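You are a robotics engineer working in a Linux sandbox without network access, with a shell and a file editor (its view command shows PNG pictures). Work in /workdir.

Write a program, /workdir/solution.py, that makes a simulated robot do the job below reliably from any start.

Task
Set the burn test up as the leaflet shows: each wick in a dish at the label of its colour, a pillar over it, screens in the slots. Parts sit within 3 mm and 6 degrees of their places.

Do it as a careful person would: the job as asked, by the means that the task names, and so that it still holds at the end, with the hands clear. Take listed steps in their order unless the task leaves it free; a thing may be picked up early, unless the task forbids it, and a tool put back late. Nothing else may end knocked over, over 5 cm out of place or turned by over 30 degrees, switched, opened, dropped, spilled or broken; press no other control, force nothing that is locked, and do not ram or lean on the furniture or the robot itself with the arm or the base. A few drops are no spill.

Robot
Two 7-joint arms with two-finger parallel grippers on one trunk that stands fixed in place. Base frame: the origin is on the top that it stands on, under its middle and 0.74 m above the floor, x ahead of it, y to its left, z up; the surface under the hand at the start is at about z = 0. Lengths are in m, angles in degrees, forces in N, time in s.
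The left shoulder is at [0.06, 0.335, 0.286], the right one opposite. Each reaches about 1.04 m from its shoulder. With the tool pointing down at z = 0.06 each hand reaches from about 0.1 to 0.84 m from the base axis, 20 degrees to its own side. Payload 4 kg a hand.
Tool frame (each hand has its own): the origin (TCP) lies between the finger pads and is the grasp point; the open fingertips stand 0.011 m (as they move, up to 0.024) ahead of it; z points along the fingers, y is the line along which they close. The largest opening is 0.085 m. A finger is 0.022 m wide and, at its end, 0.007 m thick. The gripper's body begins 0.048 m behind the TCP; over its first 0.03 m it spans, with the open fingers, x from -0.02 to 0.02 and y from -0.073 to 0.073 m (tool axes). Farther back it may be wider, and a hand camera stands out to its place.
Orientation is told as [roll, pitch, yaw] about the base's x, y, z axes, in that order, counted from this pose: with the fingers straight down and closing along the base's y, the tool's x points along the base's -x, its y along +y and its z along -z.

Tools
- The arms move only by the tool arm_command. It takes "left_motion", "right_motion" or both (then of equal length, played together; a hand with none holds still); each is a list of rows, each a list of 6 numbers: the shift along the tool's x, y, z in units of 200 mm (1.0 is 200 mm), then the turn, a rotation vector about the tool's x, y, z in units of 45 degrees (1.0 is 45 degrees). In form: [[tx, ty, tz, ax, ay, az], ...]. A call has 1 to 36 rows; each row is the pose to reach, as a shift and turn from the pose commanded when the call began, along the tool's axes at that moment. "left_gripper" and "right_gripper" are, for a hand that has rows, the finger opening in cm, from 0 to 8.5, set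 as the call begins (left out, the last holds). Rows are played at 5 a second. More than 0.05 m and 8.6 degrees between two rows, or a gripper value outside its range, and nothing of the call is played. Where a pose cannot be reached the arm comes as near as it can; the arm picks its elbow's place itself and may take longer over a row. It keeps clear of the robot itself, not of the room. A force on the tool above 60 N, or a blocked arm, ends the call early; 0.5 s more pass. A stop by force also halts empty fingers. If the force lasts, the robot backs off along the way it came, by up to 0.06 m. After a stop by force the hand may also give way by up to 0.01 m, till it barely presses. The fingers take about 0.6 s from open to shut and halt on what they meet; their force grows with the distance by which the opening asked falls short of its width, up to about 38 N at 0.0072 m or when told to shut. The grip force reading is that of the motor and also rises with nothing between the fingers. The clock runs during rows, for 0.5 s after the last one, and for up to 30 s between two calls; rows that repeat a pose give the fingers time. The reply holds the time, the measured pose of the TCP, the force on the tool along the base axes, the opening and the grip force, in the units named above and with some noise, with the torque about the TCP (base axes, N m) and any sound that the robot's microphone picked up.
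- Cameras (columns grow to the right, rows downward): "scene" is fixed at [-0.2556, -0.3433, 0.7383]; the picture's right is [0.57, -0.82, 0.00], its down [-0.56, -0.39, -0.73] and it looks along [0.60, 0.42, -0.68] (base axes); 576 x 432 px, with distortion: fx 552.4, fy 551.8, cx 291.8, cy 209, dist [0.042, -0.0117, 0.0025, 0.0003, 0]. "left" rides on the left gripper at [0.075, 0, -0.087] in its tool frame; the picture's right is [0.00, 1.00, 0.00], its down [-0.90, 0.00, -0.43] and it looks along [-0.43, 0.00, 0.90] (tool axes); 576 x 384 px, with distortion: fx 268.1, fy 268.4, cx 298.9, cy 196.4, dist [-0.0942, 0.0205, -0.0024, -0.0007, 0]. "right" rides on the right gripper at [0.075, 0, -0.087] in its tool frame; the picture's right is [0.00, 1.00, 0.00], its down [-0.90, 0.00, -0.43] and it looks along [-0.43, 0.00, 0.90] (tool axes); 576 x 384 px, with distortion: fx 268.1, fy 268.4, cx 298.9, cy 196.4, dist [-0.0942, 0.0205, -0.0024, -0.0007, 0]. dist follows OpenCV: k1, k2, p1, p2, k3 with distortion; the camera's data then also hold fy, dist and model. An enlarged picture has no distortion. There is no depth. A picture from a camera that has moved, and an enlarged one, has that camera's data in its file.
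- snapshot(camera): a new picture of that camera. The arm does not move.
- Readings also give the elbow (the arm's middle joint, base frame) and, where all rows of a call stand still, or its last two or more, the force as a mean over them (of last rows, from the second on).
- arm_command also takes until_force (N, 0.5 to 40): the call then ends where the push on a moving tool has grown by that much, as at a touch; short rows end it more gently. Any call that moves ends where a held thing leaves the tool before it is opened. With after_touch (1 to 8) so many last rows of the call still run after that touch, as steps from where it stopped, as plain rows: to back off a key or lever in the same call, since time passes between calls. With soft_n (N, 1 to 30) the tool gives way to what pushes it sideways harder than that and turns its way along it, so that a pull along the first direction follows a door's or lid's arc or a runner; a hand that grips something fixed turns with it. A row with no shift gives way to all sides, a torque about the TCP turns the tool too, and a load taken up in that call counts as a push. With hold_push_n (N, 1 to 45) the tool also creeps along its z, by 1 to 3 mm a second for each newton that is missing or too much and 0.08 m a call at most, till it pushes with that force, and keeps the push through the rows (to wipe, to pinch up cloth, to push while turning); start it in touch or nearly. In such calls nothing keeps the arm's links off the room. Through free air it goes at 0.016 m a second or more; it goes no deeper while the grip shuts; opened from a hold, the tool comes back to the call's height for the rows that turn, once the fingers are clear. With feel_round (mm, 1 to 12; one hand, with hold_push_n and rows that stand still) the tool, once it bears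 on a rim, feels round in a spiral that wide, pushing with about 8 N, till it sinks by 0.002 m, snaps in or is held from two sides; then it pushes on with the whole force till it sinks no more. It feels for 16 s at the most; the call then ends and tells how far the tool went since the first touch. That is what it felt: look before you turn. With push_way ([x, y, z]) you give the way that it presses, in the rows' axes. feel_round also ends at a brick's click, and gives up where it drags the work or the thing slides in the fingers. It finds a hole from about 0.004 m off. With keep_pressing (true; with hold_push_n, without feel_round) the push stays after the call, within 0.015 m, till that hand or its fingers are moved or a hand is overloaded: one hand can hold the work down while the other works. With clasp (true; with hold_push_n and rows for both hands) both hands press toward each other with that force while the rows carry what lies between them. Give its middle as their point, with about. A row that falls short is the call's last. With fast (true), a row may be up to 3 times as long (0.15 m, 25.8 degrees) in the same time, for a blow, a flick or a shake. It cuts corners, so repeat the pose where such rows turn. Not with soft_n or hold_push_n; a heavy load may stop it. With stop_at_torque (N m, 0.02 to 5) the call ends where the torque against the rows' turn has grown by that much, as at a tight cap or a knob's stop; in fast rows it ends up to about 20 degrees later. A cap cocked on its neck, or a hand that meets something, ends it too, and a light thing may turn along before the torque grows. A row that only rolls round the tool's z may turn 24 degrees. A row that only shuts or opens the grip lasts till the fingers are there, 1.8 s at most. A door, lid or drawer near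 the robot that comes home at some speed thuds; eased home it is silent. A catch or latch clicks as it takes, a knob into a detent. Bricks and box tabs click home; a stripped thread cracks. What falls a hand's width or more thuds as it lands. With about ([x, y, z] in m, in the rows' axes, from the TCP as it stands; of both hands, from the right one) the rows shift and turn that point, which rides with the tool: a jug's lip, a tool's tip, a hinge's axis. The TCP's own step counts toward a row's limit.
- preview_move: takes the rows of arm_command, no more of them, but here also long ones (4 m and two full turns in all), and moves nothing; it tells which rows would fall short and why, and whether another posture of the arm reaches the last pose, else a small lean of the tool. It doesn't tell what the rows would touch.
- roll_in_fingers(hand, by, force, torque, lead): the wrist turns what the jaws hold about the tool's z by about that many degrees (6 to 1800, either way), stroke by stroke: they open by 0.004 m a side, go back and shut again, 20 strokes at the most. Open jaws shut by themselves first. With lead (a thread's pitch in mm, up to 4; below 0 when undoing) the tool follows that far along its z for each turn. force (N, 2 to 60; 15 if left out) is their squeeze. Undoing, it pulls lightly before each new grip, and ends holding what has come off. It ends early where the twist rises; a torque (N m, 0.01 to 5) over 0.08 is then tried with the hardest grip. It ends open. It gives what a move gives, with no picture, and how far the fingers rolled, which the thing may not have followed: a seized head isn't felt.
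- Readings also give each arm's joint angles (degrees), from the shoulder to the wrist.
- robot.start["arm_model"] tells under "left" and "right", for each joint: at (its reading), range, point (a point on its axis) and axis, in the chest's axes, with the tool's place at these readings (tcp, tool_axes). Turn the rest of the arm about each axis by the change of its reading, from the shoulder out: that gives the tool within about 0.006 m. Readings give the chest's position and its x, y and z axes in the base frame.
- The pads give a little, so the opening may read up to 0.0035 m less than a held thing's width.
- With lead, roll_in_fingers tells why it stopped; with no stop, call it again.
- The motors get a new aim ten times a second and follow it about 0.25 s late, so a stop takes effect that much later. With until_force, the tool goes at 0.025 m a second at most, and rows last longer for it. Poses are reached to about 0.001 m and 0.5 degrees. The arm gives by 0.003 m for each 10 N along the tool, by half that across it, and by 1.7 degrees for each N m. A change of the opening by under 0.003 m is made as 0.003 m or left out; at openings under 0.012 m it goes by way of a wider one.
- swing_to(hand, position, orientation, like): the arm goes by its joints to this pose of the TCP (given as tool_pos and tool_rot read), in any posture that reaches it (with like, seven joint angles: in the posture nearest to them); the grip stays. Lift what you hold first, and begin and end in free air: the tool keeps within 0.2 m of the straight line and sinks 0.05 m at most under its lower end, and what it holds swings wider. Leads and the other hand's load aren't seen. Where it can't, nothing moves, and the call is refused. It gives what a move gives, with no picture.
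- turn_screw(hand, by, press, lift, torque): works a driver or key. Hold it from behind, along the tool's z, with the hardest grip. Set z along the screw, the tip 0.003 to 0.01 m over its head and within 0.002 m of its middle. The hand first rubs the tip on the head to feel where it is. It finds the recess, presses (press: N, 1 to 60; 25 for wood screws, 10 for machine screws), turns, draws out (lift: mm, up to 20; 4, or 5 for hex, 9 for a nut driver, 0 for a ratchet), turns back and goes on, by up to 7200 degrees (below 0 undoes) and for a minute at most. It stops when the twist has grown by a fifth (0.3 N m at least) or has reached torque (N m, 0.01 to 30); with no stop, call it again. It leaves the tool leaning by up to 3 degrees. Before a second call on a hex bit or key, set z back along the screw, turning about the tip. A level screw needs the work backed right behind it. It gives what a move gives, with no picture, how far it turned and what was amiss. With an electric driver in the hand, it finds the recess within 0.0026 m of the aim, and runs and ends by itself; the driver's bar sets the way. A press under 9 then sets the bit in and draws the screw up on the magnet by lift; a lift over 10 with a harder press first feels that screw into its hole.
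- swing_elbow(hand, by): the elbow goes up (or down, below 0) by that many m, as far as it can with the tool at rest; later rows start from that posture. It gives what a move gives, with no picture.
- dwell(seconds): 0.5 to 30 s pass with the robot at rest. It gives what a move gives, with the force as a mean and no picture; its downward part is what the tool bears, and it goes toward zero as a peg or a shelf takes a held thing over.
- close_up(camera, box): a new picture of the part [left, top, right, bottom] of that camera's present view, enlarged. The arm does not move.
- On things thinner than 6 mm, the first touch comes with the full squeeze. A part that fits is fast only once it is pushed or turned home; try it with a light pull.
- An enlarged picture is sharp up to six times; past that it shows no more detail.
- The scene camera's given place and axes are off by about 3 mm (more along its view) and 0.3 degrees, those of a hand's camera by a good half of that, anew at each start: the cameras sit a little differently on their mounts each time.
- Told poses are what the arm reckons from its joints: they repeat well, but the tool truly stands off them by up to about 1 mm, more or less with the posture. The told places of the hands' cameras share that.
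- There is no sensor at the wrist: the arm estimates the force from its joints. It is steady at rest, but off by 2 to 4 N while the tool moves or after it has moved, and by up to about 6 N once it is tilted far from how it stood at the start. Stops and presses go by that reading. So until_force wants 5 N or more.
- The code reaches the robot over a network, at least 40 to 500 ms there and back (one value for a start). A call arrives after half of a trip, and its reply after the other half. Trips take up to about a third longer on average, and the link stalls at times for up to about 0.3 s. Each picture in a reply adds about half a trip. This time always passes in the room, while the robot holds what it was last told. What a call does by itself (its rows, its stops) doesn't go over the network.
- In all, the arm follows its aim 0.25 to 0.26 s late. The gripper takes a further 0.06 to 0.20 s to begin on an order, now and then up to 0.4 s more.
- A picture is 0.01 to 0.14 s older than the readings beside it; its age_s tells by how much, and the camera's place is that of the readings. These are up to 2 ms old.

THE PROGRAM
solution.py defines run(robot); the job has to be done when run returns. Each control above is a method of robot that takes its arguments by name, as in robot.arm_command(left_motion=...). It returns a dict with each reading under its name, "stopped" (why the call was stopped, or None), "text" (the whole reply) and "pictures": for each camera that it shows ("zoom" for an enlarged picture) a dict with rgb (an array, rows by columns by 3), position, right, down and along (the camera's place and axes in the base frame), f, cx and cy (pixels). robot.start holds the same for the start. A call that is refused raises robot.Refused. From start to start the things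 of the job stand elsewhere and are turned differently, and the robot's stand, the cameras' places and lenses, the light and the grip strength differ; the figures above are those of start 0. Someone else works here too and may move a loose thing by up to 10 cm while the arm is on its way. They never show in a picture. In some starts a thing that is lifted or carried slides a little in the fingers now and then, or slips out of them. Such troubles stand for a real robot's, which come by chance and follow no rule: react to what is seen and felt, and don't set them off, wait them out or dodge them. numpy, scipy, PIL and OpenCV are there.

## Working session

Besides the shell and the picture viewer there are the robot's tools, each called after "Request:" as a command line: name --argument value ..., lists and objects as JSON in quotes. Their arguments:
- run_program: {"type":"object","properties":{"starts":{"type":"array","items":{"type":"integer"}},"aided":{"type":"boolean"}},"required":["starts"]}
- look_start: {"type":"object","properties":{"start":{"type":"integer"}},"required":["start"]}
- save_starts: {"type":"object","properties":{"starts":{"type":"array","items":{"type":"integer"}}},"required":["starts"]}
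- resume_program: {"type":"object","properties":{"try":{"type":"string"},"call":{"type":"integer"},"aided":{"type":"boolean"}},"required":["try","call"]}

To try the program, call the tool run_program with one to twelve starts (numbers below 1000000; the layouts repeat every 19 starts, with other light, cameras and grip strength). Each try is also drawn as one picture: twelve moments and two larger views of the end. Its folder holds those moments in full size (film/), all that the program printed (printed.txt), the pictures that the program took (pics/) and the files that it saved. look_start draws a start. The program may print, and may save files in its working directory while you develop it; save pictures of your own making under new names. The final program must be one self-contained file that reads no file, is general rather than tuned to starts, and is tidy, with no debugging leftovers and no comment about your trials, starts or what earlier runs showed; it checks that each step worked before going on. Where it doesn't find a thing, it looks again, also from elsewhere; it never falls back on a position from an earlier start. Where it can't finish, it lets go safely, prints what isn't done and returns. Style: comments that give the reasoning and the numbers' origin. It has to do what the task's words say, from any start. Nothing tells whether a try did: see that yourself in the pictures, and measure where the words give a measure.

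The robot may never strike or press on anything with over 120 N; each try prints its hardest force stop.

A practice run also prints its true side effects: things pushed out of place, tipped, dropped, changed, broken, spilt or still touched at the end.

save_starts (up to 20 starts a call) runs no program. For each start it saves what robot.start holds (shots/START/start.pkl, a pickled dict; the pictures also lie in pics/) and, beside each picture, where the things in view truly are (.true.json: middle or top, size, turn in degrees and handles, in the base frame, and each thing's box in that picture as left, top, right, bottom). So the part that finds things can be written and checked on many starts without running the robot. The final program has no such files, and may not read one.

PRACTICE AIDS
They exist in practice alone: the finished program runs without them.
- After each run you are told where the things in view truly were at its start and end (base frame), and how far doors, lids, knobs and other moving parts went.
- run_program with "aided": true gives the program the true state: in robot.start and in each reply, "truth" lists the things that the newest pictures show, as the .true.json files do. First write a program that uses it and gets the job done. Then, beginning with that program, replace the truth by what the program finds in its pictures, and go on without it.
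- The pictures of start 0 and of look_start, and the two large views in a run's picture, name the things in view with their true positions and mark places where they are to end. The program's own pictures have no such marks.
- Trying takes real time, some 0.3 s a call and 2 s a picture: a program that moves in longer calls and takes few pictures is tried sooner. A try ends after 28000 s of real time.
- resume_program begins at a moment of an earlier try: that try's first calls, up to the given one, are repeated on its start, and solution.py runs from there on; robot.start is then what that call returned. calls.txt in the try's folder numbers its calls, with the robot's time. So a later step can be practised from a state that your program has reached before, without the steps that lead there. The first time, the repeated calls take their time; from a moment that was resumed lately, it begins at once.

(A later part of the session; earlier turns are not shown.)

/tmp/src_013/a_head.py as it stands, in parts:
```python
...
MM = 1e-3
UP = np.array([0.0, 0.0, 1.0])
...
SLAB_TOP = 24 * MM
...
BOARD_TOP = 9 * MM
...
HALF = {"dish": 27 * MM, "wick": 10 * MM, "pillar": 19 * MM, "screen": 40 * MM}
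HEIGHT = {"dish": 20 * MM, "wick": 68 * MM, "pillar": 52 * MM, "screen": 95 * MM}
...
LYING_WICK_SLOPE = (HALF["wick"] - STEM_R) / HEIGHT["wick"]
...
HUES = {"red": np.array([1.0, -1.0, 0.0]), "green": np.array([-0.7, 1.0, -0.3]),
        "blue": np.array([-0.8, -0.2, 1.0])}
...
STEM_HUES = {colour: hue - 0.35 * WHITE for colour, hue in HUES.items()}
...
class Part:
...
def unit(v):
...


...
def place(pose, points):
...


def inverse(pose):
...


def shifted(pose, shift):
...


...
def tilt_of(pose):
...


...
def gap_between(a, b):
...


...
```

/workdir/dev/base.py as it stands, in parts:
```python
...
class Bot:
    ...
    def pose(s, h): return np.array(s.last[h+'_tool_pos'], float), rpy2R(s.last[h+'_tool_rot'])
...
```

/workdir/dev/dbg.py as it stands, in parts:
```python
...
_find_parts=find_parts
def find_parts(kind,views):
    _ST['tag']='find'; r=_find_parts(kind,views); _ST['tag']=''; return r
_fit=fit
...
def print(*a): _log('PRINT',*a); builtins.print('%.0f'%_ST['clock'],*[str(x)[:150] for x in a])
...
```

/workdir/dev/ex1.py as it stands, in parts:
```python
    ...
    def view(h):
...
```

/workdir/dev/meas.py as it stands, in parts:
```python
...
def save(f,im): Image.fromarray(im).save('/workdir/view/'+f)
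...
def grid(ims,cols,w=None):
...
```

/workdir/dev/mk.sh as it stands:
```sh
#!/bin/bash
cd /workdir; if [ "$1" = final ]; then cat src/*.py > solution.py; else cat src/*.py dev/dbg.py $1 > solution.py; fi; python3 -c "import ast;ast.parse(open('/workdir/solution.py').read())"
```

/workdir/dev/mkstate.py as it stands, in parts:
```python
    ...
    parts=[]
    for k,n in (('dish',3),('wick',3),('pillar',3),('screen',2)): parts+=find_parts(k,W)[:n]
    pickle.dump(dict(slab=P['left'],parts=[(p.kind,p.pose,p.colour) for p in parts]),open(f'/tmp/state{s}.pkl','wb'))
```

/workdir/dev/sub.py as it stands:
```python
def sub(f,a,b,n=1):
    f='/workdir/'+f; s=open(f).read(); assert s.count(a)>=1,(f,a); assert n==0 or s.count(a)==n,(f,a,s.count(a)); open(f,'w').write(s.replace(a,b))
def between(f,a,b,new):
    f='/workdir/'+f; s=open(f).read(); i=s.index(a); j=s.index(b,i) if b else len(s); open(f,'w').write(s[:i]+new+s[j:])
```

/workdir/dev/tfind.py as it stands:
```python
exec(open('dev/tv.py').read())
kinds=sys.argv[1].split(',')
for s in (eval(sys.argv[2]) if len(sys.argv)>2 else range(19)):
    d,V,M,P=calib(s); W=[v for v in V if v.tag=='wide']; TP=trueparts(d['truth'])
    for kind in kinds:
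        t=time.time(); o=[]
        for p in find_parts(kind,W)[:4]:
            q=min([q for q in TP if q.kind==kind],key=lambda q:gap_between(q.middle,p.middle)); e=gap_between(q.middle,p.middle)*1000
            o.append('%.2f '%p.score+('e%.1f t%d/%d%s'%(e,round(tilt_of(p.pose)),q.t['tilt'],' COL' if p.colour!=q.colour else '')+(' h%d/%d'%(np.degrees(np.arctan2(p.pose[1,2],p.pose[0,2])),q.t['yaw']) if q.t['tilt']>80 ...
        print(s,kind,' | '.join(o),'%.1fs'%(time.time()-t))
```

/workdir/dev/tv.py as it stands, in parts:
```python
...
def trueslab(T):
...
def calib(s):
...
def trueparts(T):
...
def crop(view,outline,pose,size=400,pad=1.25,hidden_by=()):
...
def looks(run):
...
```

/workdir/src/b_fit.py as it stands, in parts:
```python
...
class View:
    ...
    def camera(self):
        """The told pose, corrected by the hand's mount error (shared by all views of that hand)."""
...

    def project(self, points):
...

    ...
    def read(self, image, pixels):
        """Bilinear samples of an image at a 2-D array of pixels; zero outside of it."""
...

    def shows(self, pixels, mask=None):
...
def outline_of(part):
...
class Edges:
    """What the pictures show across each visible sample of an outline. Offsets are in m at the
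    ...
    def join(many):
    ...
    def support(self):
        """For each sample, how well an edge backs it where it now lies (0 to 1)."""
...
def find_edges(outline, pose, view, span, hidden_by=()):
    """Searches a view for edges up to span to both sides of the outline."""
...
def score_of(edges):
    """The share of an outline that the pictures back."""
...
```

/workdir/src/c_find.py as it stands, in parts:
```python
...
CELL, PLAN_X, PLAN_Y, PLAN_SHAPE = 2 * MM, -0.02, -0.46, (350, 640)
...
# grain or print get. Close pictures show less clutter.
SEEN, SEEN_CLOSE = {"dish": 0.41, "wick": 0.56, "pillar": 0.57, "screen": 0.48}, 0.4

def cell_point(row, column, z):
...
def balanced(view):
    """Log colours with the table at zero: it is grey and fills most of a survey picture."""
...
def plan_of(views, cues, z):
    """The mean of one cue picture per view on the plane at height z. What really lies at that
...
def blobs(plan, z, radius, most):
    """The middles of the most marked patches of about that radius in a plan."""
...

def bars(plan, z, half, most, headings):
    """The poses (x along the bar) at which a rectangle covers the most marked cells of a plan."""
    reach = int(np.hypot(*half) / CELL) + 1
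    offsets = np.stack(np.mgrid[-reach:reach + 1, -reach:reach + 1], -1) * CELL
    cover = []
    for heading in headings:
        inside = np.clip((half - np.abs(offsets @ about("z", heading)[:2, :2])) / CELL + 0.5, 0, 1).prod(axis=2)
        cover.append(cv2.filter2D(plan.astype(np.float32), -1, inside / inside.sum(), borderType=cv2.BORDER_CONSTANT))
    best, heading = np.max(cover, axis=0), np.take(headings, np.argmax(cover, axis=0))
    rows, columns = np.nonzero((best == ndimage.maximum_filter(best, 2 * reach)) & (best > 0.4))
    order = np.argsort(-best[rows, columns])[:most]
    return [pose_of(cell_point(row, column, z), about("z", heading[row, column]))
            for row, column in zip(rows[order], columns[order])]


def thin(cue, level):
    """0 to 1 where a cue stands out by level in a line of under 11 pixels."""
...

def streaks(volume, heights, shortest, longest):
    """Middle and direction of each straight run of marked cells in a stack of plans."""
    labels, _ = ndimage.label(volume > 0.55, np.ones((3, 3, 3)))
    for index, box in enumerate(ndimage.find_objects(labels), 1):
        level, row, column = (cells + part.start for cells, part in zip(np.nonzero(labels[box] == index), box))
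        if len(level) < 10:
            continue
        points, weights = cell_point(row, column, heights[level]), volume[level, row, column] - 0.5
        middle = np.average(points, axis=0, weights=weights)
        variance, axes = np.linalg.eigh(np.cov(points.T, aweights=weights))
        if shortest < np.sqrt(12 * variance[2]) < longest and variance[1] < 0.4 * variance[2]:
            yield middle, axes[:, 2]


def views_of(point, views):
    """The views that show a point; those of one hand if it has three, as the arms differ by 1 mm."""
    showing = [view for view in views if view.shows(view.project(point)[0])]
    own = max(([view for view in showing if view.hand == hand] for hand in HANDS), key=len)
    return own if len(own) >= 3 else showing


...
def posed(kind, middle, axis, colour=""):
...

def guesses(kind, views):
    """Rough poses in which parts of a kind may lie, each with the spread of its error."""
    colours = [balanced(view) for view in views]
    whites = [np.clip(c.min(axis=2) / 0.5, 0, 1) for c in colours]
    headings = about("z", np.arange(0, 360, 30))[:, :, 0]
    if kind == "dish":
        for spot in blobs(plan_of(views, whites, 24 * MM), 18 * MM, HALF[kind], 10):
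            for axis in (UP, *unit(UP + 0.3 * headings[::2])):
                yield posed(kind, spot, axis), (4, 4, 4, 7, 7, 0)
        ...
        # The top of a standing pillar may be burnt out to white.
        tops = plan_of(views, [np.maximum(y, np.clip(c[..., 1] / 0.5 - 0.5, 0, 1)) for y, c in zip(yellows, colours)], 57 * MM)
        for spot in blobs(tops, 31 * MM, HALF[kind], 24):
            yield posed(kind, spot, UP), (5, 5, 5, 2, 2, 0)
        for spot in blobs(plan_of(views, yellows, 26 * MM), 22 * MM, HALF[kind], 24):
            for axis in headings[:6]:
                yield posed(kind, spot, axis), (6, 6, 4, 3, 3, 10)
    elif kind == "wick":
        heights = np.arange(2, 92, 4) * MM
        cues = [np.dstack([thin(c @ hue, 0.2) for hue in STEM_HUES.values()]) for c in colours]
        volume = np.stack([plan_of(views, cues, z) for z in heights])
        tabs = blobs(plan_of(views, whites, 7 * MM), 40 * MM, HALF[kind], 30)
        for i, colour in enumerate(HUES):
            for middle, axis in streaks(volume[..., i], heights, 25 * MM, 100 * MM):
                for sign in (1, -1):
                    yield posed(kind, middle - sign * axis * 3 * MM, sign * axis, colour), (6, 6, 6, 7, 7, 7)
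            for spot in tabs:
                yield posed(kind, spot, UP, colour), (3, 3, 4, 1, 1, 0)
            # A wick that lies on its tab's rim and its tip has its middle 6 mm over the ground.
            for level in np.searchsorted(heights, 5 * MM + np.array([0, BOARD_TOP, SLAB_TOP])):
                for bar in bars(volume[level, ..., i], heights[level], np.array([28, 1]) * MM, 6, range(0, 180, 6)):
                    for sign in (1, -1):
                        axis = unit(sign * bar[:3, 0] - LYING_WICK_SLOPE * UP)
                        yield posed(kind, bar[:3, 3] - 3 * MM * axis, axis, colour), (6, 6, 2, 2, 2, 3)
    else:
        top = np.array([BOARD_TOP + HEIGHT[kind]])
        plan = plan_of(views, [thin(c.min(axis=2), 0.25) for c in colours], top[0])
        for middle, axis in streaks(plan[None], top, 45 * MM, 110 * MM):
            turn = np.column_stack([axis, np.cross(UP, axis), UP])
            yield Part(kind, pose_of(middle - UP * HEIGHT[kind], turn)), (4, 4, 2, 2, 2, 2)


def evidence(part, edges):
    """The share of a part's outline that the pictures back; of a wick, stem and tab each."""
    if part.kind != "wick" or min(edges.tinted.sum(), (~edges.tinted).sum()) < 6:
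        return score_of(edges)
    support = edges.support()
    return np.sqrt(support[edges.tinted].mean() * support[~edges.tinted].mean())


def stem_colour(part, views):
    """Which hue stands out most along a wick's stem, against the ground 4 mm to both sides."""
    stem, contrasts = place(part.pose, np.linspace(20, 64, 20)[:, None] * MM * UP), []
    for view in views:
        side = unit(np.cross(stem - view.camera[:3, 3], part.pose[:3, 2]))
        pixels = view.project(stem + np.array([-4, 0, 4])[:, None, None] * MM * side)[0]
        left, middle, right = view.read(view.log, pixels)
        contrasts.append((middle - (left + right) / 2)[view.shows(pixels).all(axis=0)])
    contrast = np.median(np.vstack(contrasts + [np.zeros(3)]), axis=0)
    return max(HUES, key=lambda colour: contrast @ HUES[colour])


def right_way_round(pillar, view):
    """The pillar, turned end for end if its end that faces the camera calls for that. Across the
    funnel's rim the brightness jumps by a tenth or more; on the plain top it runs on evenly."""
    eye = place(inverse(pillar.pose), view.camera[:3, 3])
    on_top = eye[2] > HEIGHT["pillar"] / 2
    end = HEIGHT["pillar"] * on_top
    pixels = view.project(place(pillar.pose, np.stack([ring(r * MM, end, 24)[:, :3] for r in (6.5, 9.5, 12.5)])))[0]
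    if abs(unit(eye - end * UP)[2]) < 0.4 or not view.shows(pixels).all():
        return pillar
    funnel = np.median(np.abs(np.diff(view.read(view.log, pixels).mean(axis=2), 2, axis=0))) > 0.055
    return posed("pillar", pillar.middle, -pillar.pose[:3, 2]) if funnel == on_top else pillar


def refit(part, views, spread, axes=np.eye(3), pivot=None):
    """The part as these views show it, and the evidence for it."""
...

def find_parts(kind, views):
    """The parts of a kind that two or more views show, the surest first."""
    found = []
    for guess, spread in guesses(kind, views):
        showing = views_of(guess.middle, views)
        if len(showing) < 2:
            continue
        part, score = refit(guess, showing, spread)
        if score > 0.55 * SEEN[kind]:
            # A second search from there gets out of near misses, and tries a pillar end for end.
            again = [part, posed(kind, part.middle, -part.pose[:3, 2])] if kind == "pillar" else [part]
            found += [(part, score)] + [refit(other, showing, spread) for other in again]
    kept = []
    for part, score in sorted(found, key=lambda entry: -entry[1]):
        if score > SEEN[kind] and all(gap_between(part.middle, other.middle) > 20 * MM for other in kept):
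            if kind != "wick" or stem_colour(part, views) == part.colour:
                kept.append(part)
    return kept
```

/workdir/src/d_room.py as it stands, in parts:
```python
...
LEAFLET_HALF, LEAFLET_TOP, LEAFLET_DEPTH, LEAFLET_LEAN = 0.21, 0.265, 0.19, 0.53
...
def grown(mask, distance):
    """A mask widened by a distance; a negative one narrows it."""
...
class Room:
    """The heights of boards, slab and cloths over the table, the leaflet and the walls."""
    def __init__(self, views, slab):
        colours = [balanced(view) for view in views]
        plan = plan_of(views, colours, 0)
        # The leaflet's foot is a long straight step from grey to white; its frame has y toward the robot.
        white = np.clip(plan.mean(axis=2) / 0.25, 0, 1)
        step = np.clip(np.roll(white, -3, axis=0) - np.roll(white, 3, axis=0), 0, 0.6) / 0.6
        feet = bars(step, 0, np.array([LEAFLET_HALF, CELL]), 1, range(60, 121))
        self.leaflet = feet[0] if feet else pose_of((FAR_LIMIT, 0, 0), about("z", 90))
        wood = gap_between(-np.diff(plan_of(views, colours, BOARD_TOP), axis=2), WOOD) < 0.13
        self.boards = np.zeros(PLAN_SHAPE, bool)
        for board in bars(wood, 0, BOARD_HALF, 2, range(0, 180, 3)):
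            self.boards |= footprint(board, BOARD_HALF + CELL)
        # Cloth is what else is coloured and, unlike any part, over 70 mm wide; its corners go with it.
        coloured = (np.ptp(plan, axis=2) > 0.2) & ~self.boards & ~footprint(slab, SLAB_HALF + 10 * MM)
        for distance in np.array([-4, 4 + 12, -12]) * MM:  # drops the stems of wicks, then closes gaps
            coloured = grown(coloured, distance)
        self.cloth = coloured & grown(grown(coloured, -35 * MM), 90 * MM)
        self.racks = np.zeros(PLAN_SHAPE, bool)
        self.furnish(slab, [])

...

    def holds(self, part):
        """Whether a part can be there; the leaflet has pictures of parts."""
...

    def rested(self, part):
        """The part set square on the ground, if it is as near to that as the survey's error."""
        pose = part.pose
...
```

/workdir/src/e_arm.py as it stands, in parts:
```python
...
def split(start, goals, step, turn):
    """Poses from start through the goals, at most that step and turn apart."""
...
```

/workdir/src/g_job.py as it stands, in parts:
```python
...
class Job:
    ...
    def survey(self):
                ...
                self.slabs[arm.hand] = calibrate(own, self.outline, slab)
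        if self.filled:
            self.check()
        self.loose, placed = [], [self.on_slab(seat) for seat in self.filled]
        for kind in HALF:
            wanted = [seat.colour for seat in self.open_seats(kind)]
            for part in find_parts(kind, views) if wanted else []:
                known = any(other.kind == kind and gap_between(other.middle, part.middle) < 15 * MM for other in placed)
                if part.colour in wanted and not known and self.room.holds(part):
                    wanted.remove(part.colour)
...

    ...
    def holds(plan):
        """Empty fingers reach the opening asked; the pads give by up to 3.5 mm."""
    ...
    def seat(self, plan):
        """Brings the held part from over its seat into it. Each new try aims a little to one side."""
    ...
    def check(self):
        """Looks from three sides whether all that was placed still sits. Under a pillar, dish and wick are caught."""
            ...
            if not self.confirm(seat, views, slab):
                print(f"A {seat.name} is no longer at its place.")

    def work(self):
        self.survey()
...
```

```bash
cd /workdir; python3 - <<'E'
exec(open('dev/sub.py').read())
between('src/c_find.py','def streaks(','def views_of(','''def streaks(volume, heights, axes, length, most):
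    """Middle and direction of the best marked straight runs of that length in a stack of plans."""
    seeds = np.argwhere(volume > 0.5)
    seeds = seeds[np.argsort(-volume[tuple(seeds.T)])[:3000]]
    runs = np.linspace(-0.5, 0.5, 13)[:, None, None] * length * axes[:, [2, 0, 1]] / [heights[1] - heights[0], CELL, CELL]
    reach = int(np.abs(runs).max()) + 2
    padded = np.pad(volume, reach)
    strides = np.array(padded.strides) // padded.itemsize
    marks = sum(padded.ravel()[((seeds + reach) @ strides)[:, None] + steps] for steps in np.rint(runs).astype(int) @ strides)
    middles, best = cell_point(seeds[:, 1], seeds[:, 2], heights[seeds[:, 0]]), marks.max(axis=1) / len(runs)
    for _ in range(most):
        if best.max(initial=0) > 0.4:
            seed = np.argmax(best)
            best[gap_between(middles, middles[seed]) < 15 * MM] = 0
            yield middles[seed], axes[np.argmax(marks[seed])]


''')
between('src/c_find.py','''        heights = np.arange(2, 92, 4) * MM''','''    else:
        top =''','''        heights = np.arange(2, 92, 4) * MM
        cues = [np.dstack([thin(c @ hue, 0.2) for hue in STEM_HUES.values()]) for c in colours]
        volume = np.stack([plan_of(views, cues, z) for z in heights])
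        tabs = blobs(plan_of(views, whites, 7 * MM), 40 * MM, HALF[kind], 30)
        # 600 directions, spread evenly over a half sphere by the golden angle, lie 6 degrees apart.
        rise, turn = (np.arange(600) + 0.5) / 600, np.arange(600) * 2.39996
        axes = np.column_stack([np.sqrt(1 - rise ** 2) * np.cos(turn), np.sqrt(1 - rise ** 2) * np.sin(turn), rise])
        for i, colour in enumerate(HUES):
            for middle, axis in streaks(volume[..., i], heights, axes, 54 * MM, 10):
                for sign in (1, -1):
                    yield posed(kind, middle - sign * axis * 3 * MM, sign * axis, colour), (5, 5, 5, 6, 6, 6)
            for spot in tabs:
                yield posed(kind, spot, UP, colour), (3, 3, 4, 1, 1, 0)
            # A wick that lies on its tab's rim and its tip has its middle 6 mm over the ground.
            for level in np.searchsorted(heights, 5 * MM + np.array([0, BOARD_TOP, SLAB_TOP])):
                for bar in bars(volume[level, ..., i], heights[level], np.array([28, 1]) * MM, 6, range(0, 180, 6)):
                    for sign in (1, -1):
                        axis = unit(sign * bar[:3, 0] - LYING_WICK_SLOPE * UP)
                        yield posed(kind, bar[:3, 3] - 3 * MM * axis, axis, colour), (6, 6, 2, 2, 2, 3)
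''')
between('src/c_find.py','''        top = np.array([BOARD_TOP''','''def evidence''','''        top = BOARD_TOP + HEIGHT[kind]
        plan = plan_of(views, [thin(c.min(axis=2), 0.25) for c in colours], top)
        for bar in bars(plan, top, np.array([HALF[kind], MM]), 8, range(0, 180, 3), 20 * MM):
            yield Part(kind, shifted(bar, -UP * HEIGHT[kind])), (4, 4, 2, 2, 2, 2)


''')
sub('src/c_find.py','''def bars(plan, z, half, most, headings):
    """The poses (x along the bar) at which a rectangle covers the most marked cells of a plan."""''','''def bars(plan, z, half, most, headings, apart=0.03):
    """The poses (x along the bar) at which a rectangle covers the most marked cells of a plan."""''')
sub('src/c_find.py','ndimage.maximum_filter(best, 2 * reach)','ndimage.maximum_filter(best, int(2 * apart / CELL))')
sub('src/d_room.py','range(0, 180, 3)):','range(0, 180, 3), 0.14):')
open('dev/tfind.py','w').write('''exec(open('dev/tv.py').read())
kinds=sys.argv[1].split(',')
def report(tag,W,T):
    TP=trueparts(T)
    for kind in kinds:
        t=time.time(); o=[]
        for p in find_parts(kind,W)[:4]:
            q=min([q for q in TP if q.kind==kind],key=lambda q:gap_between(q.middle,p.middle)); e=gap_between(q.middle,p.middle)*1000
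            sc=refit(p,views_of(p.middle,W),(0.01,)*6)[1]
            o.append('%.2f '%sc+('e%.1f t%d/%d%s'%(e,round(tilt_of(p.pose)),q.t['tilt'],' COL' if p.colour!=q.colour else '') if e<15 else 'FALSE(%d,%d,%d)'%tuple(p.middle*1000)))
        print(tag,kind,' | '.join(o),'%.1fs'%(time.time()-t),flush=True)
for s in (eval(sys.argv[2]) if len(sys.argv)>2 else range(19)):
    if isinstance(s,int):
        d,V,M,P=calib(s); report(s,[v for v in V if v.tag=='wide'],d['truth'])
    else:
        L=looks(s); S=[v for v in L if v.s['tag']=='sweep']
        for v in L: v.mount=[w for w in L if w.hand==v.hand][-1].mount
        for i in range(0,len(S),12):
            T={}
            for v in S[i:i+12]: T.update({(t['name'],tuple(np.round(t['centre'],2))):t for t in v.s['truth']})
            report((s,S[i].id),S[i:i+12],list(T.values()))
''')
E
(python3 dev/tfind.py wick "['014_start5','014_start0']" > /tmp/p1.txt 2>&1 & python3 dev/tfind.py wick,screen "range(19)" > /tmp/p2.txt 2>&1; wait); cat /tmp/p1.txt /tmp/p2.txt
```

```text
('014_start5', 0) wick 0.84 e0.9 t0/0 | 0.82 e0.5 t0/0 | 0.81 e0.5 t0/0 7.2s
('014_start5', 63) wick 0.71 FALSE(75,724,6) 7.2s
('014_start5', 78) wick  7.2s
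('014_start5', 93) wick  7.0s
('014_start5', 108) wick 0.75 FALSE(76,723,7) 7.1s
('014_start0', 0) wick 0.85 e1.5 t1/0 | 0.82 e0.8 t0/0 | 0.63 e0.8 t95/93 7.2s
('014_start0', 66) wick 0.70 FALSE(76,724,7) | 0.61 e0.8 t68/67 | 0.58 FALSE(96,721,15) 7.3s
('014_start0', 81) wick  6.7s
('014_start0', 96) wick  6.7s
('014_start0', 112) wick 0.72 FALSE(76,725,6) 7.0s
0 wick 0.87 e1.3 t1/0 | 0.86 e0.7 t0/0 | 0.72 e1.2 t94/93 7.3s
0 screen 0.85 e1.3 t2/2 | 0.75 e1.5 t2/2 1.0s
1 wick 0.87 e1.1 t1/0 | 0.88 e1.6 t0/0 | 0.72 e1.2 t98/97 7.7s
1 screen 0.75 e0.8 t2/2 | 0.66 e0.9 t2/2 1.1s
2 wick 0.88 e0.6 t0/0 | 0.83 e0.8 t0/0 | 0.64 e1.4 t97/97 7.7s
2 screen 0.76 e1.3 t1/2 | 0.70 e2.6 t3/2 1.0s
3 wick 0.87 e0.4 t0/0 | 0.86 e1.0 t0/0 | 0.73 e0.6 t99/97 7.1s
3 screen 0.83 e1.0 t2/2 | 0.76 e1.0 t2/2 1.0s
4 wick 0.85 e0.8 t1/0 | 0.82 e0.8 t1/0 | 0.73 e0.8 t98/97 7.8s
4 screen 0.79 e0.6 t1/2 | 0.71 e0.7 t2/2 1.1s
5 wick 0.86 e0.7 t0/0 | 0.84 e0.3 t0/0 | 0.84 e0.5 t0/0 6.9s
5 screen 0.78 e1.3 t2/2 | 0.74 e1.9 t1/2 1.0s
6 wick 0.85 e2.1 t1/0 | 0.82 e1.9 t1/0 | 0.65 e1.4 t98/97 7.2s
6 screen 0.71 e1.9 t2/2 | 0.69 e1.9 t1/2 1.0s
7 wick 0.86 e0.6 t0/0 | 0.82 e0.7 t1/0 | 0.81 e0.5 t0/0 6.6s
7 screen 0.78 e1.4 t2/2 | 0.71 e1.8 t2/2 1.0s
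8 wick 0.88 e1.1 t0/0 | 0.87 e1.0 t0/0 | 0.86 e1.1 t0/0 7.1s
8 screen 0.83 e1.3 t2/2 | 0.75 e1.4 t2/2 1.0s
9 wick 0.89 e2.2 t0/0 | 0.88 e2.4 t0/0 | 0.87 e2.2 t0/0 7.3s
9 screen 0.77 e1.8 t2/2 | 0.74 e1.0 t2/2 1.0s
10 wick 0.81 e0.9 t1/0 | 0.68 e0.5 t97/97 | 0.66 e0.9 t97/97 7.7s
10 screen 0.79 e1.6 t2/2 | 0.73 e1.6 t2/2 1.1s
11 wick 0.89 e0.8 t1/0 | 0.88 e0.7 t0/0 | 0.87 e0.8 t1/0 7.4s
11 screen 0.80 e1.3 t2/2 | 0.72 e1.2 t1/2 1.0s
12 wick 0.88 e0.9 t0/0 | 0.88 e0.6 t0/0 | 0.71 e0.7 t98/97 7.3s
12 screen 0.81 e0.9 t2/2 | 0.70 e1.1 t2/2 1.0s
13 wick 0.88 e1.6 t0/0 | 0.77 e0.6 t98/97 | 0.69 e1.2 t97/97 7.2s
13 screen 0.74 e2.1 t2/2 | 0.64 e2.4 t2/2 1.0s
14 wick 0.86 e0.9 t1/0 | 0.87 e0.4 t0/0 | 0.86 e0.5 t0/0 7.0s
14 screen 0.77 e1.6 t2/2 | 0.70 e1.7 t2/2 1.0s
15 wick 0.88 e0.8 t1/0 | 0.87 e1.0 t1/0 | 0.67 e1.8 t98/97 7.4s
15 screen 0.80 e1.2 t2/2 | 0.74 e1.3 t2/2 0.9s
16 wick 0.89 e0.9 t0/0 | 0.88 e1.0 t0/0 | 0.87 e1.1 t0/0 7.0s
16 screen 0.69 e1.4 t2/2 | 0.62 e0.6 t1/2 0.9s
17 wick 0.89 e0.1 t1/0 | 0.88 e0.9 t0/0 | 0.88 e0.5 t0/0 7.3s
17 screen 0.75 e1.1 t1/2 | 0.74 e1.0 t2/2 1.0s
18 wick 0.88 e0.7 t0/0 | 0.87 e0.6 t0/0 | 0.70 e1.5 t97/97 6.8s
18 screen 0.82 e1.1 t2/2 | 0.75 e1.1 t2/2 0.9s
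```

```bash
cd /workdir; cat > /tmp/v4.py <<'E'
exec(open('dev/tv.py').read())
ims=[]
L=looks('014_start5'); V=L[63:75]
p=find_parts('wick',V)[0]; print(p.colour,p.pose[:3,2])
for v in views_of(p.middle,V)[:3]: ims.append(crop(v,outline_of(p),p.pose,250,3))
for run in ('014_start5','014_start0'):
    L=looks(run)
    idx=[v.id for v in L if v.s['tag']=='check'][::3]
    for i in idx:
        V=L[i-12:i]
        t=[t for t in L[i].s['truth'] if 'blue test' in t['name']][0]; c=np.array(t['centre'])
        G=[(g,s) for g,s in guesses('wick',V) if g.colour=='blue' and gap_between(g.middle,c)<0.025 and 40<tilt_of(g.pose)<90]
        o=[]
        for g,s in G:
            W=views_of(g.middle,V); p,sc=refit(g,W,s); p,sc2=refit(p,W,s)
            e=Edges.join([find_edges(outline_of(p),p.pose,v,0) for v in W]); su=e.support()
            o.append('t%d>%d d%d>%d %.2f %.2f (stem %.2f tab %.2f) %s'%(tilt_of(g.pose),tilt_of(p.pose),1000*gap_between(g.middle,c),1000*gap_between(p.middle,c),sc,sc2,su[e.tinted].mean(),su[~e.tinted].mean(),stem_colour(p,V)))
            if len(ims)<12 and gap_between(p.middle,c)<0.01: ims+= [crop(v,outline_of(p),p.pose,250) for v in W[:3]]
        print(run,i,t['tilt'],len(views_of(c,V)),o)
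save('a.png',grid(ims,6))
E
python3 /tmp/v4.py
```

```text
red [ 0.985   0.1214 -0.1223]
014_start5 75 69 3 []
014_start5 90 69 3 []
014_start5 105 69 4 []
014_start5 120 69 3 []
014_start0 78 67 3 ['t59>68 d0>0 0.57 0.61 (stem 0.58 tab 0.64) blue']
014_start0 93 67 3 []
014_start0 108 67 4 []
014_start0 124 67 3 []
```

View /workdir/view/a.png

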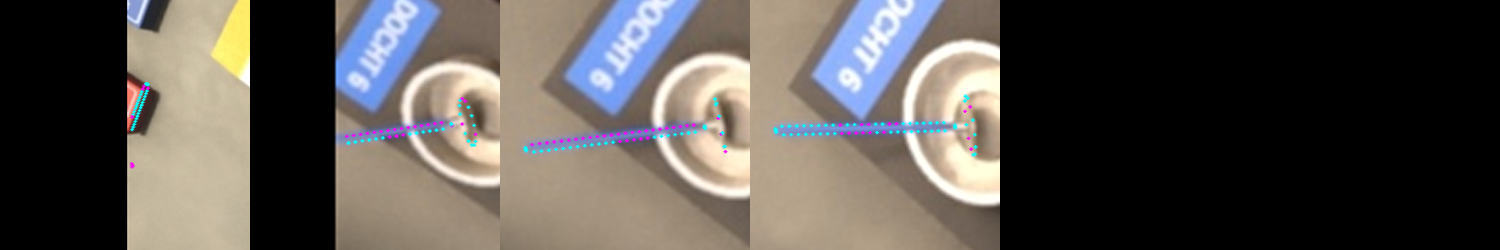

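```bash
cd /workdir; cat > /tmp/v4.py <<'E'
exec(open('dev/tv.py').read())
ims=[]
rise, turn = (np.arange(600) + 0.5) / 600, np.arange(600) * 2.39996
axes = np.column_stack([np.sqrt(1 - rise ** 2) * np.cos(turn), np.sqrt(1 - rise ** 2) * np.sin(turn), rise])
heights = np.arange(2, 92, 4) * MM
for run in ('014_start5','014_start0'):
    L=looks(run)
    idx=[v.id for v in L if v.s['tag']=='check'][::3]
    for i in idx[:3]:
      for V in (L[i-12:i],L[i-12:i+3]):
        t=[t for t in L[i].s['truth'] if 'blue test' in t['name']][0]; c=np.array(t['centre'])
        cues=[thin(balanced(v)@STEM_HUES['blue'],0.2) for v in V]
        vol=np.stack([plan_of(V,cues,z) for z in heights])
        S=list(streaks(vol,heights,axes,0.054,60))
        print(run,i,len(V),(vol>0.5).sum(),[(k,int(tilt_of(posed('wick',m,a).pose)),int(1000*gap_between(m,c))) for k,(m,a) in enumerate(S) if gap_between(m,c)<0.02],len(S))
        if len(ims)<2: ims.append((np.clip(vol.max(0),0,1)*255).astype(np.uint8)[::-1,::-1])
save('a.png',grid(ims,2))
E
python3 /tmp/v4.py
```

```text
014_start5 75 12 58688 [(13, 64, 6)] 60
014_start5 75 15 57686 [(13, 73, 5)] 60
014_start5 90 12 74582 [] 60
014_start5 90 15 73722 [] 60
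014_start5 105 12 70366 [(33, 64, 2)] 60
014_start5 105 15 70746 [(21, 64, 6), (35, 43, 18)] 60
014_start0 78 12 70267 [(0, 59, 2)] 60
014_start0 78 15 67223 [(9, 72, 4)] 60
014_start0 93 12 84134 [] 60
014_start0 93 15 83373 [(50, 59, 10)] 60
014_start0 108 12 81548 [(23, 59, 4)] 60
014_start0 108 15 80946 [(35, 59, 4)] 60
```

View /workdir/view/a.png

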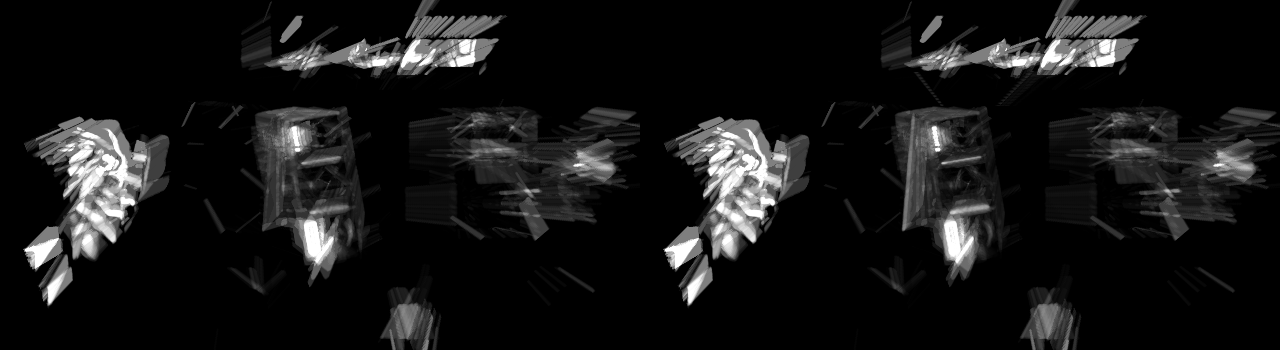

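```bash
cd /workdir; python3 - <<'E'
exec(open('dev/sub.py').read())
f='src/c_find.py'
sub(f,'''    seeds = seeds[np.argsort(-volume[tuple(seeds.T)])[:3000]]
''','''    seeds = seeds[::len(seeds) // 5000 + 1]
''')
sub(f,'def guesses(kind, views):','def guesses(kind, views, room):')
sub(f,'''for z in heights])
        tabs''','''for z in heights]) * room.bare()[..., None]
        tabs''')
sub(f,'54 * MM, 10)','54 * MM, 16)')
sub(f,'''    if part.kind != "wick" or min(edges.tinted.sum(), (~edges.tinted).sum()) < 6:
        return score_of(edges)
    support = edges.support()
    return np.sqrt(support[edges.tinted].mean() * support[~edges.tinted].mean())
''','''    if part.kind != "wick":
        return score_of(edges)
    support = edges.support()
    return np.sqrt(np.prod([support[chosen].sum() / max(chosen.sum(), 8) for chosen in (edges.tinted, ~edges.tinted)]))
''')
sub(f,'''def find_parts(kind, views):
    """The parts of a kind that two or more views show, the surest first."""
    found = []
    for guess, spread in guesses(kind, views):
        showing = views_of(guess.middle, views)
        if len(showing) < 2:
            continue
''','''def find_parts(kind, views, room):
    """The parts of a kind that two or more views show, the surest first."""
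    found = []
    for guess, spread in guesses(kind, views, room):
        showing = views_of(place(guess.pose, np.outer([0, HEIGHT[kind]], UP)), views)
        if len(showing) < 2 or not room.in_front(guess.middle):
            continue
''')
sub(f,'''def views_of(point, views):
    """The views that show a point; those of one hand if it has three, as the arms differ by 1 mm."""
    showing = [view for view in views if view.shows(view.project(point)[0])]''','''def views_of(points, views):
    """The views that show these points; those of one hand if it has three, as the arms differ by 1 mm."""
    showing = [view for view in views if view.shows(view.project(points)[0]).all()]''')
between('src/d_room.py','    def holds(self','    def rested','''    def in_front(self, points):
        """Whether points are off the leaflet, which has pictures of parts."""
        along, ahead, _ = np.moveaxis(place(inverse(self.leaflet), points), -1, 0)
        return (ahead > 0) | (np.abs(along) > LEAFLET_HALF)

    def bare(self):
        """The cells without print or folds of cloth, whose lines look like stems."""
        return self.in_front(cell_point(*np.indices(PLAN_SHAPE), 0)) & ~grown(self.cloth, -8 * MM)

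''')
sub('src/g_job.py','find_parts(kind, views) if','find_parts(kind, views, self.room) if')
sub('src/g_job.py',' and not known and self.room.holds(part):',' and not known:')
sub('src/g_job.py','''        if self.filled:
            self.check()
''','''        if self.filled:
            views += self.check()
''')
sub('src/g_job.py','''                print(f"A {seat.name} is no longer at its place.")
''','''                print(f"A {seat.name} is no longer at its place.")
        return views
''')
sub('dev/dbg.py','''def find_parts(kind,views):
    _ST['tag']='find'; r=_find_parts(kind,views)''','''def find_parts(*a):
    _ST['tag']='find'; r=_find_parts(*a)''')
sub('dev/tfind.py','TP=trueparts(T)\n','TP=trueparts(T); room=ROOM.setdefault(tag if isinstance(tag,int) else tag[0],Room(W,trueslab(T)))\n')
sub('dev/tfind.py','def report','ROOM={}\ndef report')
sub('dev/tfind.py','find_parts(kind,W)','find_parts(kind,W,room)')
sub('dev/tfind.py','report((s,S[i].id),S[i:i+12],','report((s,S[i].id),S[i:i+12]+[v for v in L[S[i+11].id+1:S[i+11].id+4] if v.s["tag"]=="check"],')
sub('dev/mkstate.py','find_parts(k,W)','find_parts(k,W,Room(W,P["left"]))')
E
(python3 dev/tfind.py wick "['014_start5','014_start0']" > /tmp/p1.txt 2>&1 & python3 dev/tfind.py wick "range(19)" > /tmp/p2.txt 2>&1; wait); cat /tmp/p1.txt; cut -c1-100 /tmp/p2.txt
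```

```text
('014_start5', 0) wick 0.84 e0.9 t0/0 | 0.81 e0.5 t0/0 | 0.82 e0.6 t0/0 7.8s
('014_start5', 63) wick  8.4s
('014_start5', 78) wick  9.6s
('014_start5', 93) wick  8.3s
('014_start5', 108) wick  8.6s
('014_start0', 0) wick 0.85 e1.5 t1/0 | 0.82 e0.8 t0/0 | 0.64 e0.9 t94/93 7.8s
('014_start0', 66) wick 0.58 FALSE(96,721,15) 8.2s
('014_start0', 81) wick 0.59 e0.9 t67/67 9.1s
('014_start0', 96) wick  8.2s
('014_start0', 112) wick  8.3s
0 wick 0.87 e1.3 t1/0 | 0.86 e0.7 t0/0 | 0.72 e1.3 t94/93 7.4s
1 wick 0.87 e1.3 t1/0 | 0.88 e1.6 t0/0 | 0.72 e1.2 t99/97 8.5s
2 wick 0.88 e0.6 t0/0 | 0.83 e0.8 t0/0 | 0.63 e1.0 t97/97 8.3s
3 wick 0.87 e0.4 t0/0 | 0.86 e1.0 t0/0 | 0.74 e0.6 t99/97 7.7s
4 wick 0.85 e0.8 t1/0 | 0.81 e0.6 t1/0 | 0.72 e0.9 t97/97 8.8s
5 wick 0.84 e0.5 t0/0 | 0.86 e0.7 t0/0 | 0.84 e0.3 t0/0 7.3s
6 wick 0.85 e2.1 t1/0 | 0.82 e1.9 t1/0 | 0.65 e1.4 t98/97 8.0s
7 wick 0.86 e0.6 t0/0 | 0.81 e0.6 t0/0 | 0.81 e0.5 t0/0 7.7s
8 wick 0.88 e1.1 t0/0 | 0.87 e1.1 t0/0 | 0.86 e1.1 t0/0 7.7s
9 wick 0.89 e2.2 t0/0 | 0.88 e2.2 t0/0 | 0.87 e2.2 t0/0 7.7s
10 wick 0.81 e0.9 t1/0 | 0.67 e0.7 t97/97 | 0.64 e1.4 t97/97 7.9s
11 wick 0.89 e0.8 t1/0 | 0.88 e0.7 t0/0 | 0.87 e0.6 t1/0 7.6s
12 wick 0.88 e0.9 t0/0 | 0.88 e0.6 t0/0 | 0.71 e0.7 t98/97 | 0.57 FALSE(171,734,26) 7.3s
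13 wick 0.88 e1.6 t0/0 | 0.78 e0.6 t98/97 | 0.69 e1.2 t97/97 7.6s
14 wick 0.86 e0.9 t0/0 | 0.86 e0.5 t0/0 | 0.86 e0.3 t0/0 7.4s
15 wick 0.88 e0.8 t1/0 | 0.87 e1.0 t1/0 | 0.60 e2.2 t97/97 7.9s
16 wick 0.89 e0.8 t0/0 | 0.88 e1.1 t0/0 | 0.87 e1.1 t0/0 7.4s
17 wick 0.89 e0.1 t1/0 | 0.88 e0.9 t0/0 | 0.88 e0.5 t0/0 7.8s
18 wick 0.88 e0.7 t0/0 | 0.88 e0.6 t0/0 | 0.70 e2.5 t99/97 7.2s
```

```bash
cd /workdir; cat > /tmp/v4.py <<'E'
exec(open('dev/tv.py').read())
ims=[]
for run in ('014_start5','014_start0'):
    L=looks(run); room=Room(L[:12],trueslab(L[12].s['truth']))
    idx=[v.id for v in L if v.s['tag']=='check'][::3]
    for i in idx:
        V=L[i-12:i+3]
        t=[t for t in L[i].s['truth'] if 'blue test' in t['name']][0]; c=np.array(t['centre'])
        G=[(g,s) for g,s in guesses('wick',V,room) if g.colour=='blue' and gap_between(g.middle,c)<0.025 and 40<tilt_of(g.pose)<90]
        o=[]
        for g,s in G:
            W=views_of(g.middle,V); p,sc=refit(g,W,s); p,sc2=refit(p,W,s)
            e=Edges.join([find_edges(outline_of(p),p.pose,v,0) for v in W]); su=e.support()
            o.append('t%d>%d d%d>%d %.2f %.2f (stem %.2f tab %.2f) %s'%(tilt_of(g.pose),tilt_of(p.pose),1000*gap_between(g.middle,c),1000*gap_between(p.middle,c),sc,sc2,su[e.tinted].mean(),su[~e.tinted].mean(),stem_colour(p,V)))
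            if len(ims)<12 and gap_between(p.middle,c)<0.01: ims+= [crop(v,outline_of(p),p.pose,230) for v in W[:6]]
        print(run,i,t['tilt'],len(views_of(c,V)),o)
save('a.png',grid(ims,6))
E
python3 /tmp/v4.py
```

```text
014_start5 75 69 4 ['t73>68 d4>1 0.52 0.53 (stem 0.58 tab 0.48) blue']
014_start5 90 69 5 ['t64>67 d1>1 0.54 0.54 (stem 0.61 tab 0.48) blue', 't40>48 d20>22 0.25 0.27 (stem 0.26 tab 0.28) blue']
014_start5 105 69 4 ['t64>67 d1>1 0.51 0.51 (stem 0.58 tab 0.44) blue']
014_start5 120 69 4 ['t73>67 d2>1 0.50 0.50 (stem 0.58 tab 0.43) blue']
014_start0 78 67 4 ['t59>67 d5>1 0.53 0.54 (stem 0.67 tab 0.43) blue']
014_start0 93 67 5 ['t59>66 d4>0 0.60 0.59 (stem 0.68 tab 0.51) blue', 't42>60 d22>25 0.27 0.31 (stem 0.27 tab 0.37) blue']
014_start0 108 67 4 ['t59>67 d4>0 0.54 0.56 (stem 0.67 tab 0.46) blue']
014_start0 124 67 4 ['t72>67 d3>0 0.55 0.55 (stem 0.66 tab 0.47) blue']
```

View /workdir/view/a.png

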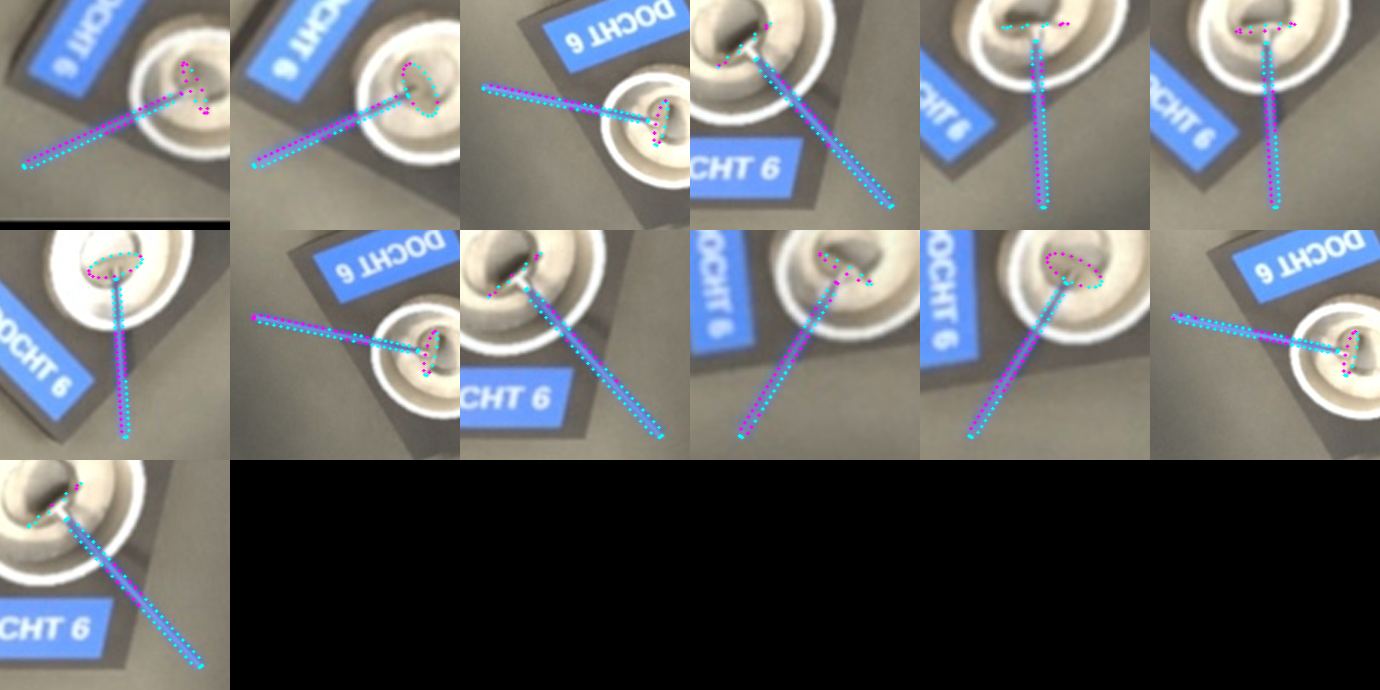

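```bash
cd /workdir; python3 - <<'E'
exec(open('dev/sub.py').read())
f='src/c_find.py'
between(f,'def stem_colour(','def right_way_round','''def stem_contrast(part, views):
    """By how much each hue stands out along a wick's stem, against the ground 4 mm to either side."""
    stem, contrasts = place(part.pose, np.linspace(12, 64, 20)[:, None] * MM * UP), [np.zeros(3)]
    for view in views:
        side = unit(np.cross(stem - view.camera[:3, 3], part.pose[:3, 2]))
        pixels = view.project(stem + np.array([-4, 0, 4])[:, None, None] * MM * side)[0]
        left, middle, right = view.read(view.log, pixels) @ np.array(list(HUES.values())).T
        contrasts.append((middle - np.maximum(left, right))[view.shows(pixels).all(axis=0)])
    return dict(zip(HUES, np.median(np.vstack(contrasts), axis=0)))


''')
sub(f,'''            if kind != "wick" or stem_colour(part, views) == part.colour:
''','''            if kind != "wick" or stem_contrast(part, views)[part.colour] > 0.0:
''')
sub(f,'"wick": 0.56','"wick": 0.42')
sub('dev/tfind.py',"o.append('%.2f '%sc+","o.append(('%s %s '%(p.colour[0],np.round(list(stem_contrast(p,W).values()),2)) if kind=='wick' else '')+'%.2f '%sc+")
sub('dev/tfind.py',"[:4]","[:6]")
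E
(python3 dev/tfind.py wick "['014_start5','014_start0']" > /tmp/p1.txt 2>&1 & python3 dev/tfind.py wick "range(19)" > /tmp/p2.txt 2>&1; wait); cat /tmp/p1.txt /tmp/p2.txt | tr '|' '\n' | sed 's/^.*wick//; s/ [0-9.]*s$//' | sort -k1,1 | awk '{print}' | grep -v "^ *$" | sed 's/  */ /g' > /tmp/all.txt; grep FALSE /tmp/all.txt; grep -v FALSE /tmp/all.txt | grep -v "t[01]/0"; grep -v FALSE /tmp/all.txt | grep "t[01]/0" | awk 'NR%3==0'
```

```text
 b [-0.03 -0.08 0.11] 0.46 FALSE(180,-146,28)
 b [-0.04 0. 0.06] 0.50 FALSE(162,762,33) 
 b [-0.04 -0. 0.05] 0.47 FALSE(172,709,44) 
 b [-0.05 -0. 0.02] 0.45 FALSE(164,768,22)
 b [-0.05 -0. 0.02] 0.45 FALSE(165,719,24)
 b [-0.05 -0.01 0.01] 0.44 FALSE(165,760,22)
 b [-0.06 -0. 0.13] 0.47 FALSE(151,763,18) 
 b [-0.06 -0.01 0.01] 0.48 FALSE(164,769,20) 
 b [-0.06 -0.01 0.02] 0.45 FALSE(164,762,18)
 b [-0.06 -0.01 0.02] 0.49 FALSE(164,767,22)
 b [-0.06 -0.01 0.04] 0.45 FALSE(163,770,20) 
 b [-0.06 -0.01 0.04] 0.48 FALSE(163,769,21)
 b [-0.06 -0.04 0.03] 0.52 FALSE(171,736,23) 
 b [-0.07 -0. 0.05] 0.44 FALSE(179,746,43)
 b [-0.07 -0.01 0.02] 0.49 FALSE(173,732,28) 
 b [-0.07 -0.01 0.03] 0.46 FALSE(169,691,17) 
 b [-0.07 -0.02 0.05] 0.49 FALSE(174,737,24) 
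 b [-0.08 -0.01 0.03] 0.44 FALSE(150,744,8)
 b [-0.08 -0.01 0.03] 0.47 FALSE(172,733,26) 
 b [-0.08 -0.01 0.07] 0.50 FALSE(174,740,16) 
 b [-0.08 -0.02 0. ] 0.53 FALSE(172,734,27) 
 b [-0.08 -0.02 0.03] 0.52 FALSE(173,734,26) 
 b [-0.08 -0.04 0.01] 0.44 FALSE(189,722,47)
 b [-0.09 -0.01 0.03] 0.43 FALSE(173,732,27)
 b [-0.09 -0.01 0.04] 0.49 FALSE(177,736,24) 
 b [-0.09 -0.01 0.05] 0.50 FALSE(182,735,24) 
 b [-0.09 -0.01 0.08] 0.46 FALSE(149,743,7) 
 b [-0.1 -0.01 0.01] 0.56 FALSE(171,734,26) 
 b [-0.1 -0.01 0.07] 0.54 FALSE(171,740,18) 
 b [-0.1 -0.03 0.02] 0.52 FALSE(169,736,21) 
 b [-0.11 -0.01 0.09] 0.47 FALSE(175,733,29) 
 b [-0.11 -0.03 0.04] 0.48 FALSE(192,724,54) 
 b [-0.12 -0.01 0.03] 0.42 FALSE(193,721,59)
 b [-0.12 -0.02 0.03] 0.49 FALSE(185,727,38) 
 b [-0.12 -0.02 0.05] 0.44 FALSE(192,722,56) 
 b [-0.12 -0.04 0.04] 0.42 FALSE(176,-109,26)
 b [-0.13 0. 0.05] 0.45 FALSE(161,787,18)
 b [-0.14 -0. 0.05] 0.47 FALSE(190,728,47) 
 g [-0.01 0. 0.01] 0.43 FALSE(205,152,25)
 g [-0.01 0. 0.01] 0.54 FALSE(370,163,22) 
 g [-0.02 0. 0.03] 0.38 FALSE(279,239,24) 
 r [ 0. -0. -0.01] 0.48 FALSE(205,131,20) 
 r [ 0. -0. -0.02] 0.46 FALSE(301,163,23)
 r [ 0. -0.01 -0.01] 0.37 FALSE(292,219,23)
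 r [ 0. -0.01 -0.01] 0.43 FALSE(210,188,23)
 r [ 0. -0.01 -0.01] 0.46 FALSE(305,221,24) 
 r [ 0.03 -0.11 -0.47] 0.43 FALSE(367,610,62)
 r [ 0.04 -0.04 -0.29] 0.43 FALSE(419,653,4)
 r [ 0.04 -0.12 -0.39] 0.44 FALSE(222,665,28) 
 r [ 0.06 -0.24 -0.32] 0.50 FALSE(117,714,30) 
 r [ 0.09 -0.04 -0.5 ] 0.47 FALSE(415,747,21) 
 r [ 0.19 -0.17 -0.31] 0.53 FALSE(103,717,28) 
 r [ 0.21 -0.3 -0.37] 0.48 FALSE(116,715,30)
 r [ 0.23 -0.21 -0.29] 0.48 FALSE(109,780,16)
 r [ 0.34 -0.27 -0.45] 0.58 FALSE(96,721,15) 
 r [ 0.34 -0.35 -0.42] 0.49 FALSE(123,708,48) 
 r [ 0.39 -0.28 -0.44] 0.43 FALSE(104,713,29)
 b [-0.17 0.01 0.43] 0.51 e1.1 t68/69 
 b [-0.18 0.01 0.45] 0.53 e1.1 t68/69 
 b [-0.18 0.02 0.44] 0.50 e1.4 t67/69 
 b [-0.18 0.02 0.45] 0.54 e1.2 t68/69
 b [-0.19 0.02 0.44] 0.56 e0.9 t68/67 
 b [-0.19 0.02 0.46] 0.55 e1.0 t68/67 
 b [-0.19 0.02 0.48] 0.59 e0.9 t67/67
 b [-0.2 0.02 0.41] 0.55 e1.1 t67/67 
 b [-0.21 0.04 0.5 ] 0.63 e0.9 t94/93 
 b [-0.22 0.04 0.51] 0.64 e1.4 t97/97 
 b [-0.26 0.07 0.55] 0.72 e0.9 t97/97 
 b [-0.27 0.03 0.69] 0.72 e1.2 t99/97 
 b [-0.27 0.04 0.66] 0.70 e2.5 t99/97 
 b [-0.27 0.05 0.64] 0.72 e1.2 t94/93 
 b [-0.29 0.05 0.7 ] 0.74 e0.6 t99/97 
 g [-0.45 0.41 0.01] 0.69 e1.2 t97/97
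 g [-0.53 0.46 0.01] 0.59 e2.1 t97/97
 r [ 0.33 -0.26 -0.3 ] 0.67 e0.7 t97/97 
 r [ 0.37 -0.27 -0.32] 0.63 e1.1 t97/97 
 r [ 0.47 -0.33 -0.41] 0.65 e1.4 t98/97 
 r [ 0.51 -0.36 -0.43] 0.71 e0.7 t98/97 
 r [ 0.55 -0.39 -0.48] 0.78 e0.6 t98/97 
 b [-0.09 -0.03 0.37] 0.88 e0.6 t0/0 
 b [-0.1 -0.02 0.33] 0.88 e0.6 t0/0 
 b [-0.12 -0.02 0.4 ] 0.86 e0.7 t0/0 
 b [-0.13 -0.04 0.49] 0.88 e2.2 t0/0 
 g [-0.09 0.09 -0.03] 0.82 e0.6 t0/0 
 g [-0.13 0.12 -0.01] 0.84 e0.3 t0/0 
 g [-0.16 0.17 -0.13] 0.87 e0.8 t1/0
 g [-0.19 0.2 -0.13] 0.88 e1.1 t0/0 
 g [-0.25 0.25 -0.05] 0.88 e0.7 t0/0 
 g [-0.28 0.26 -0.02] 0.88 e0.9 t0/0 
 g [-0.33 0.33 -0.13] 0.89 e2.2 t0/0 
 r [ 0.22 -0.18 -0.24] 0.84 e0.5 t0/0 
 r [ 0.31 -0.22 -0.29] 0.87 e1.2 t1/0 
 r [ 0.36 -0.24 -0.38] 0.88 e1.1 t0/0 
 r [ 0.39 -0.26 -0.37] 0.89 e0.1 t1/0 
 r [ 0.45 -0.3 -0.44] 0.88 e0.8 t1/0 
```

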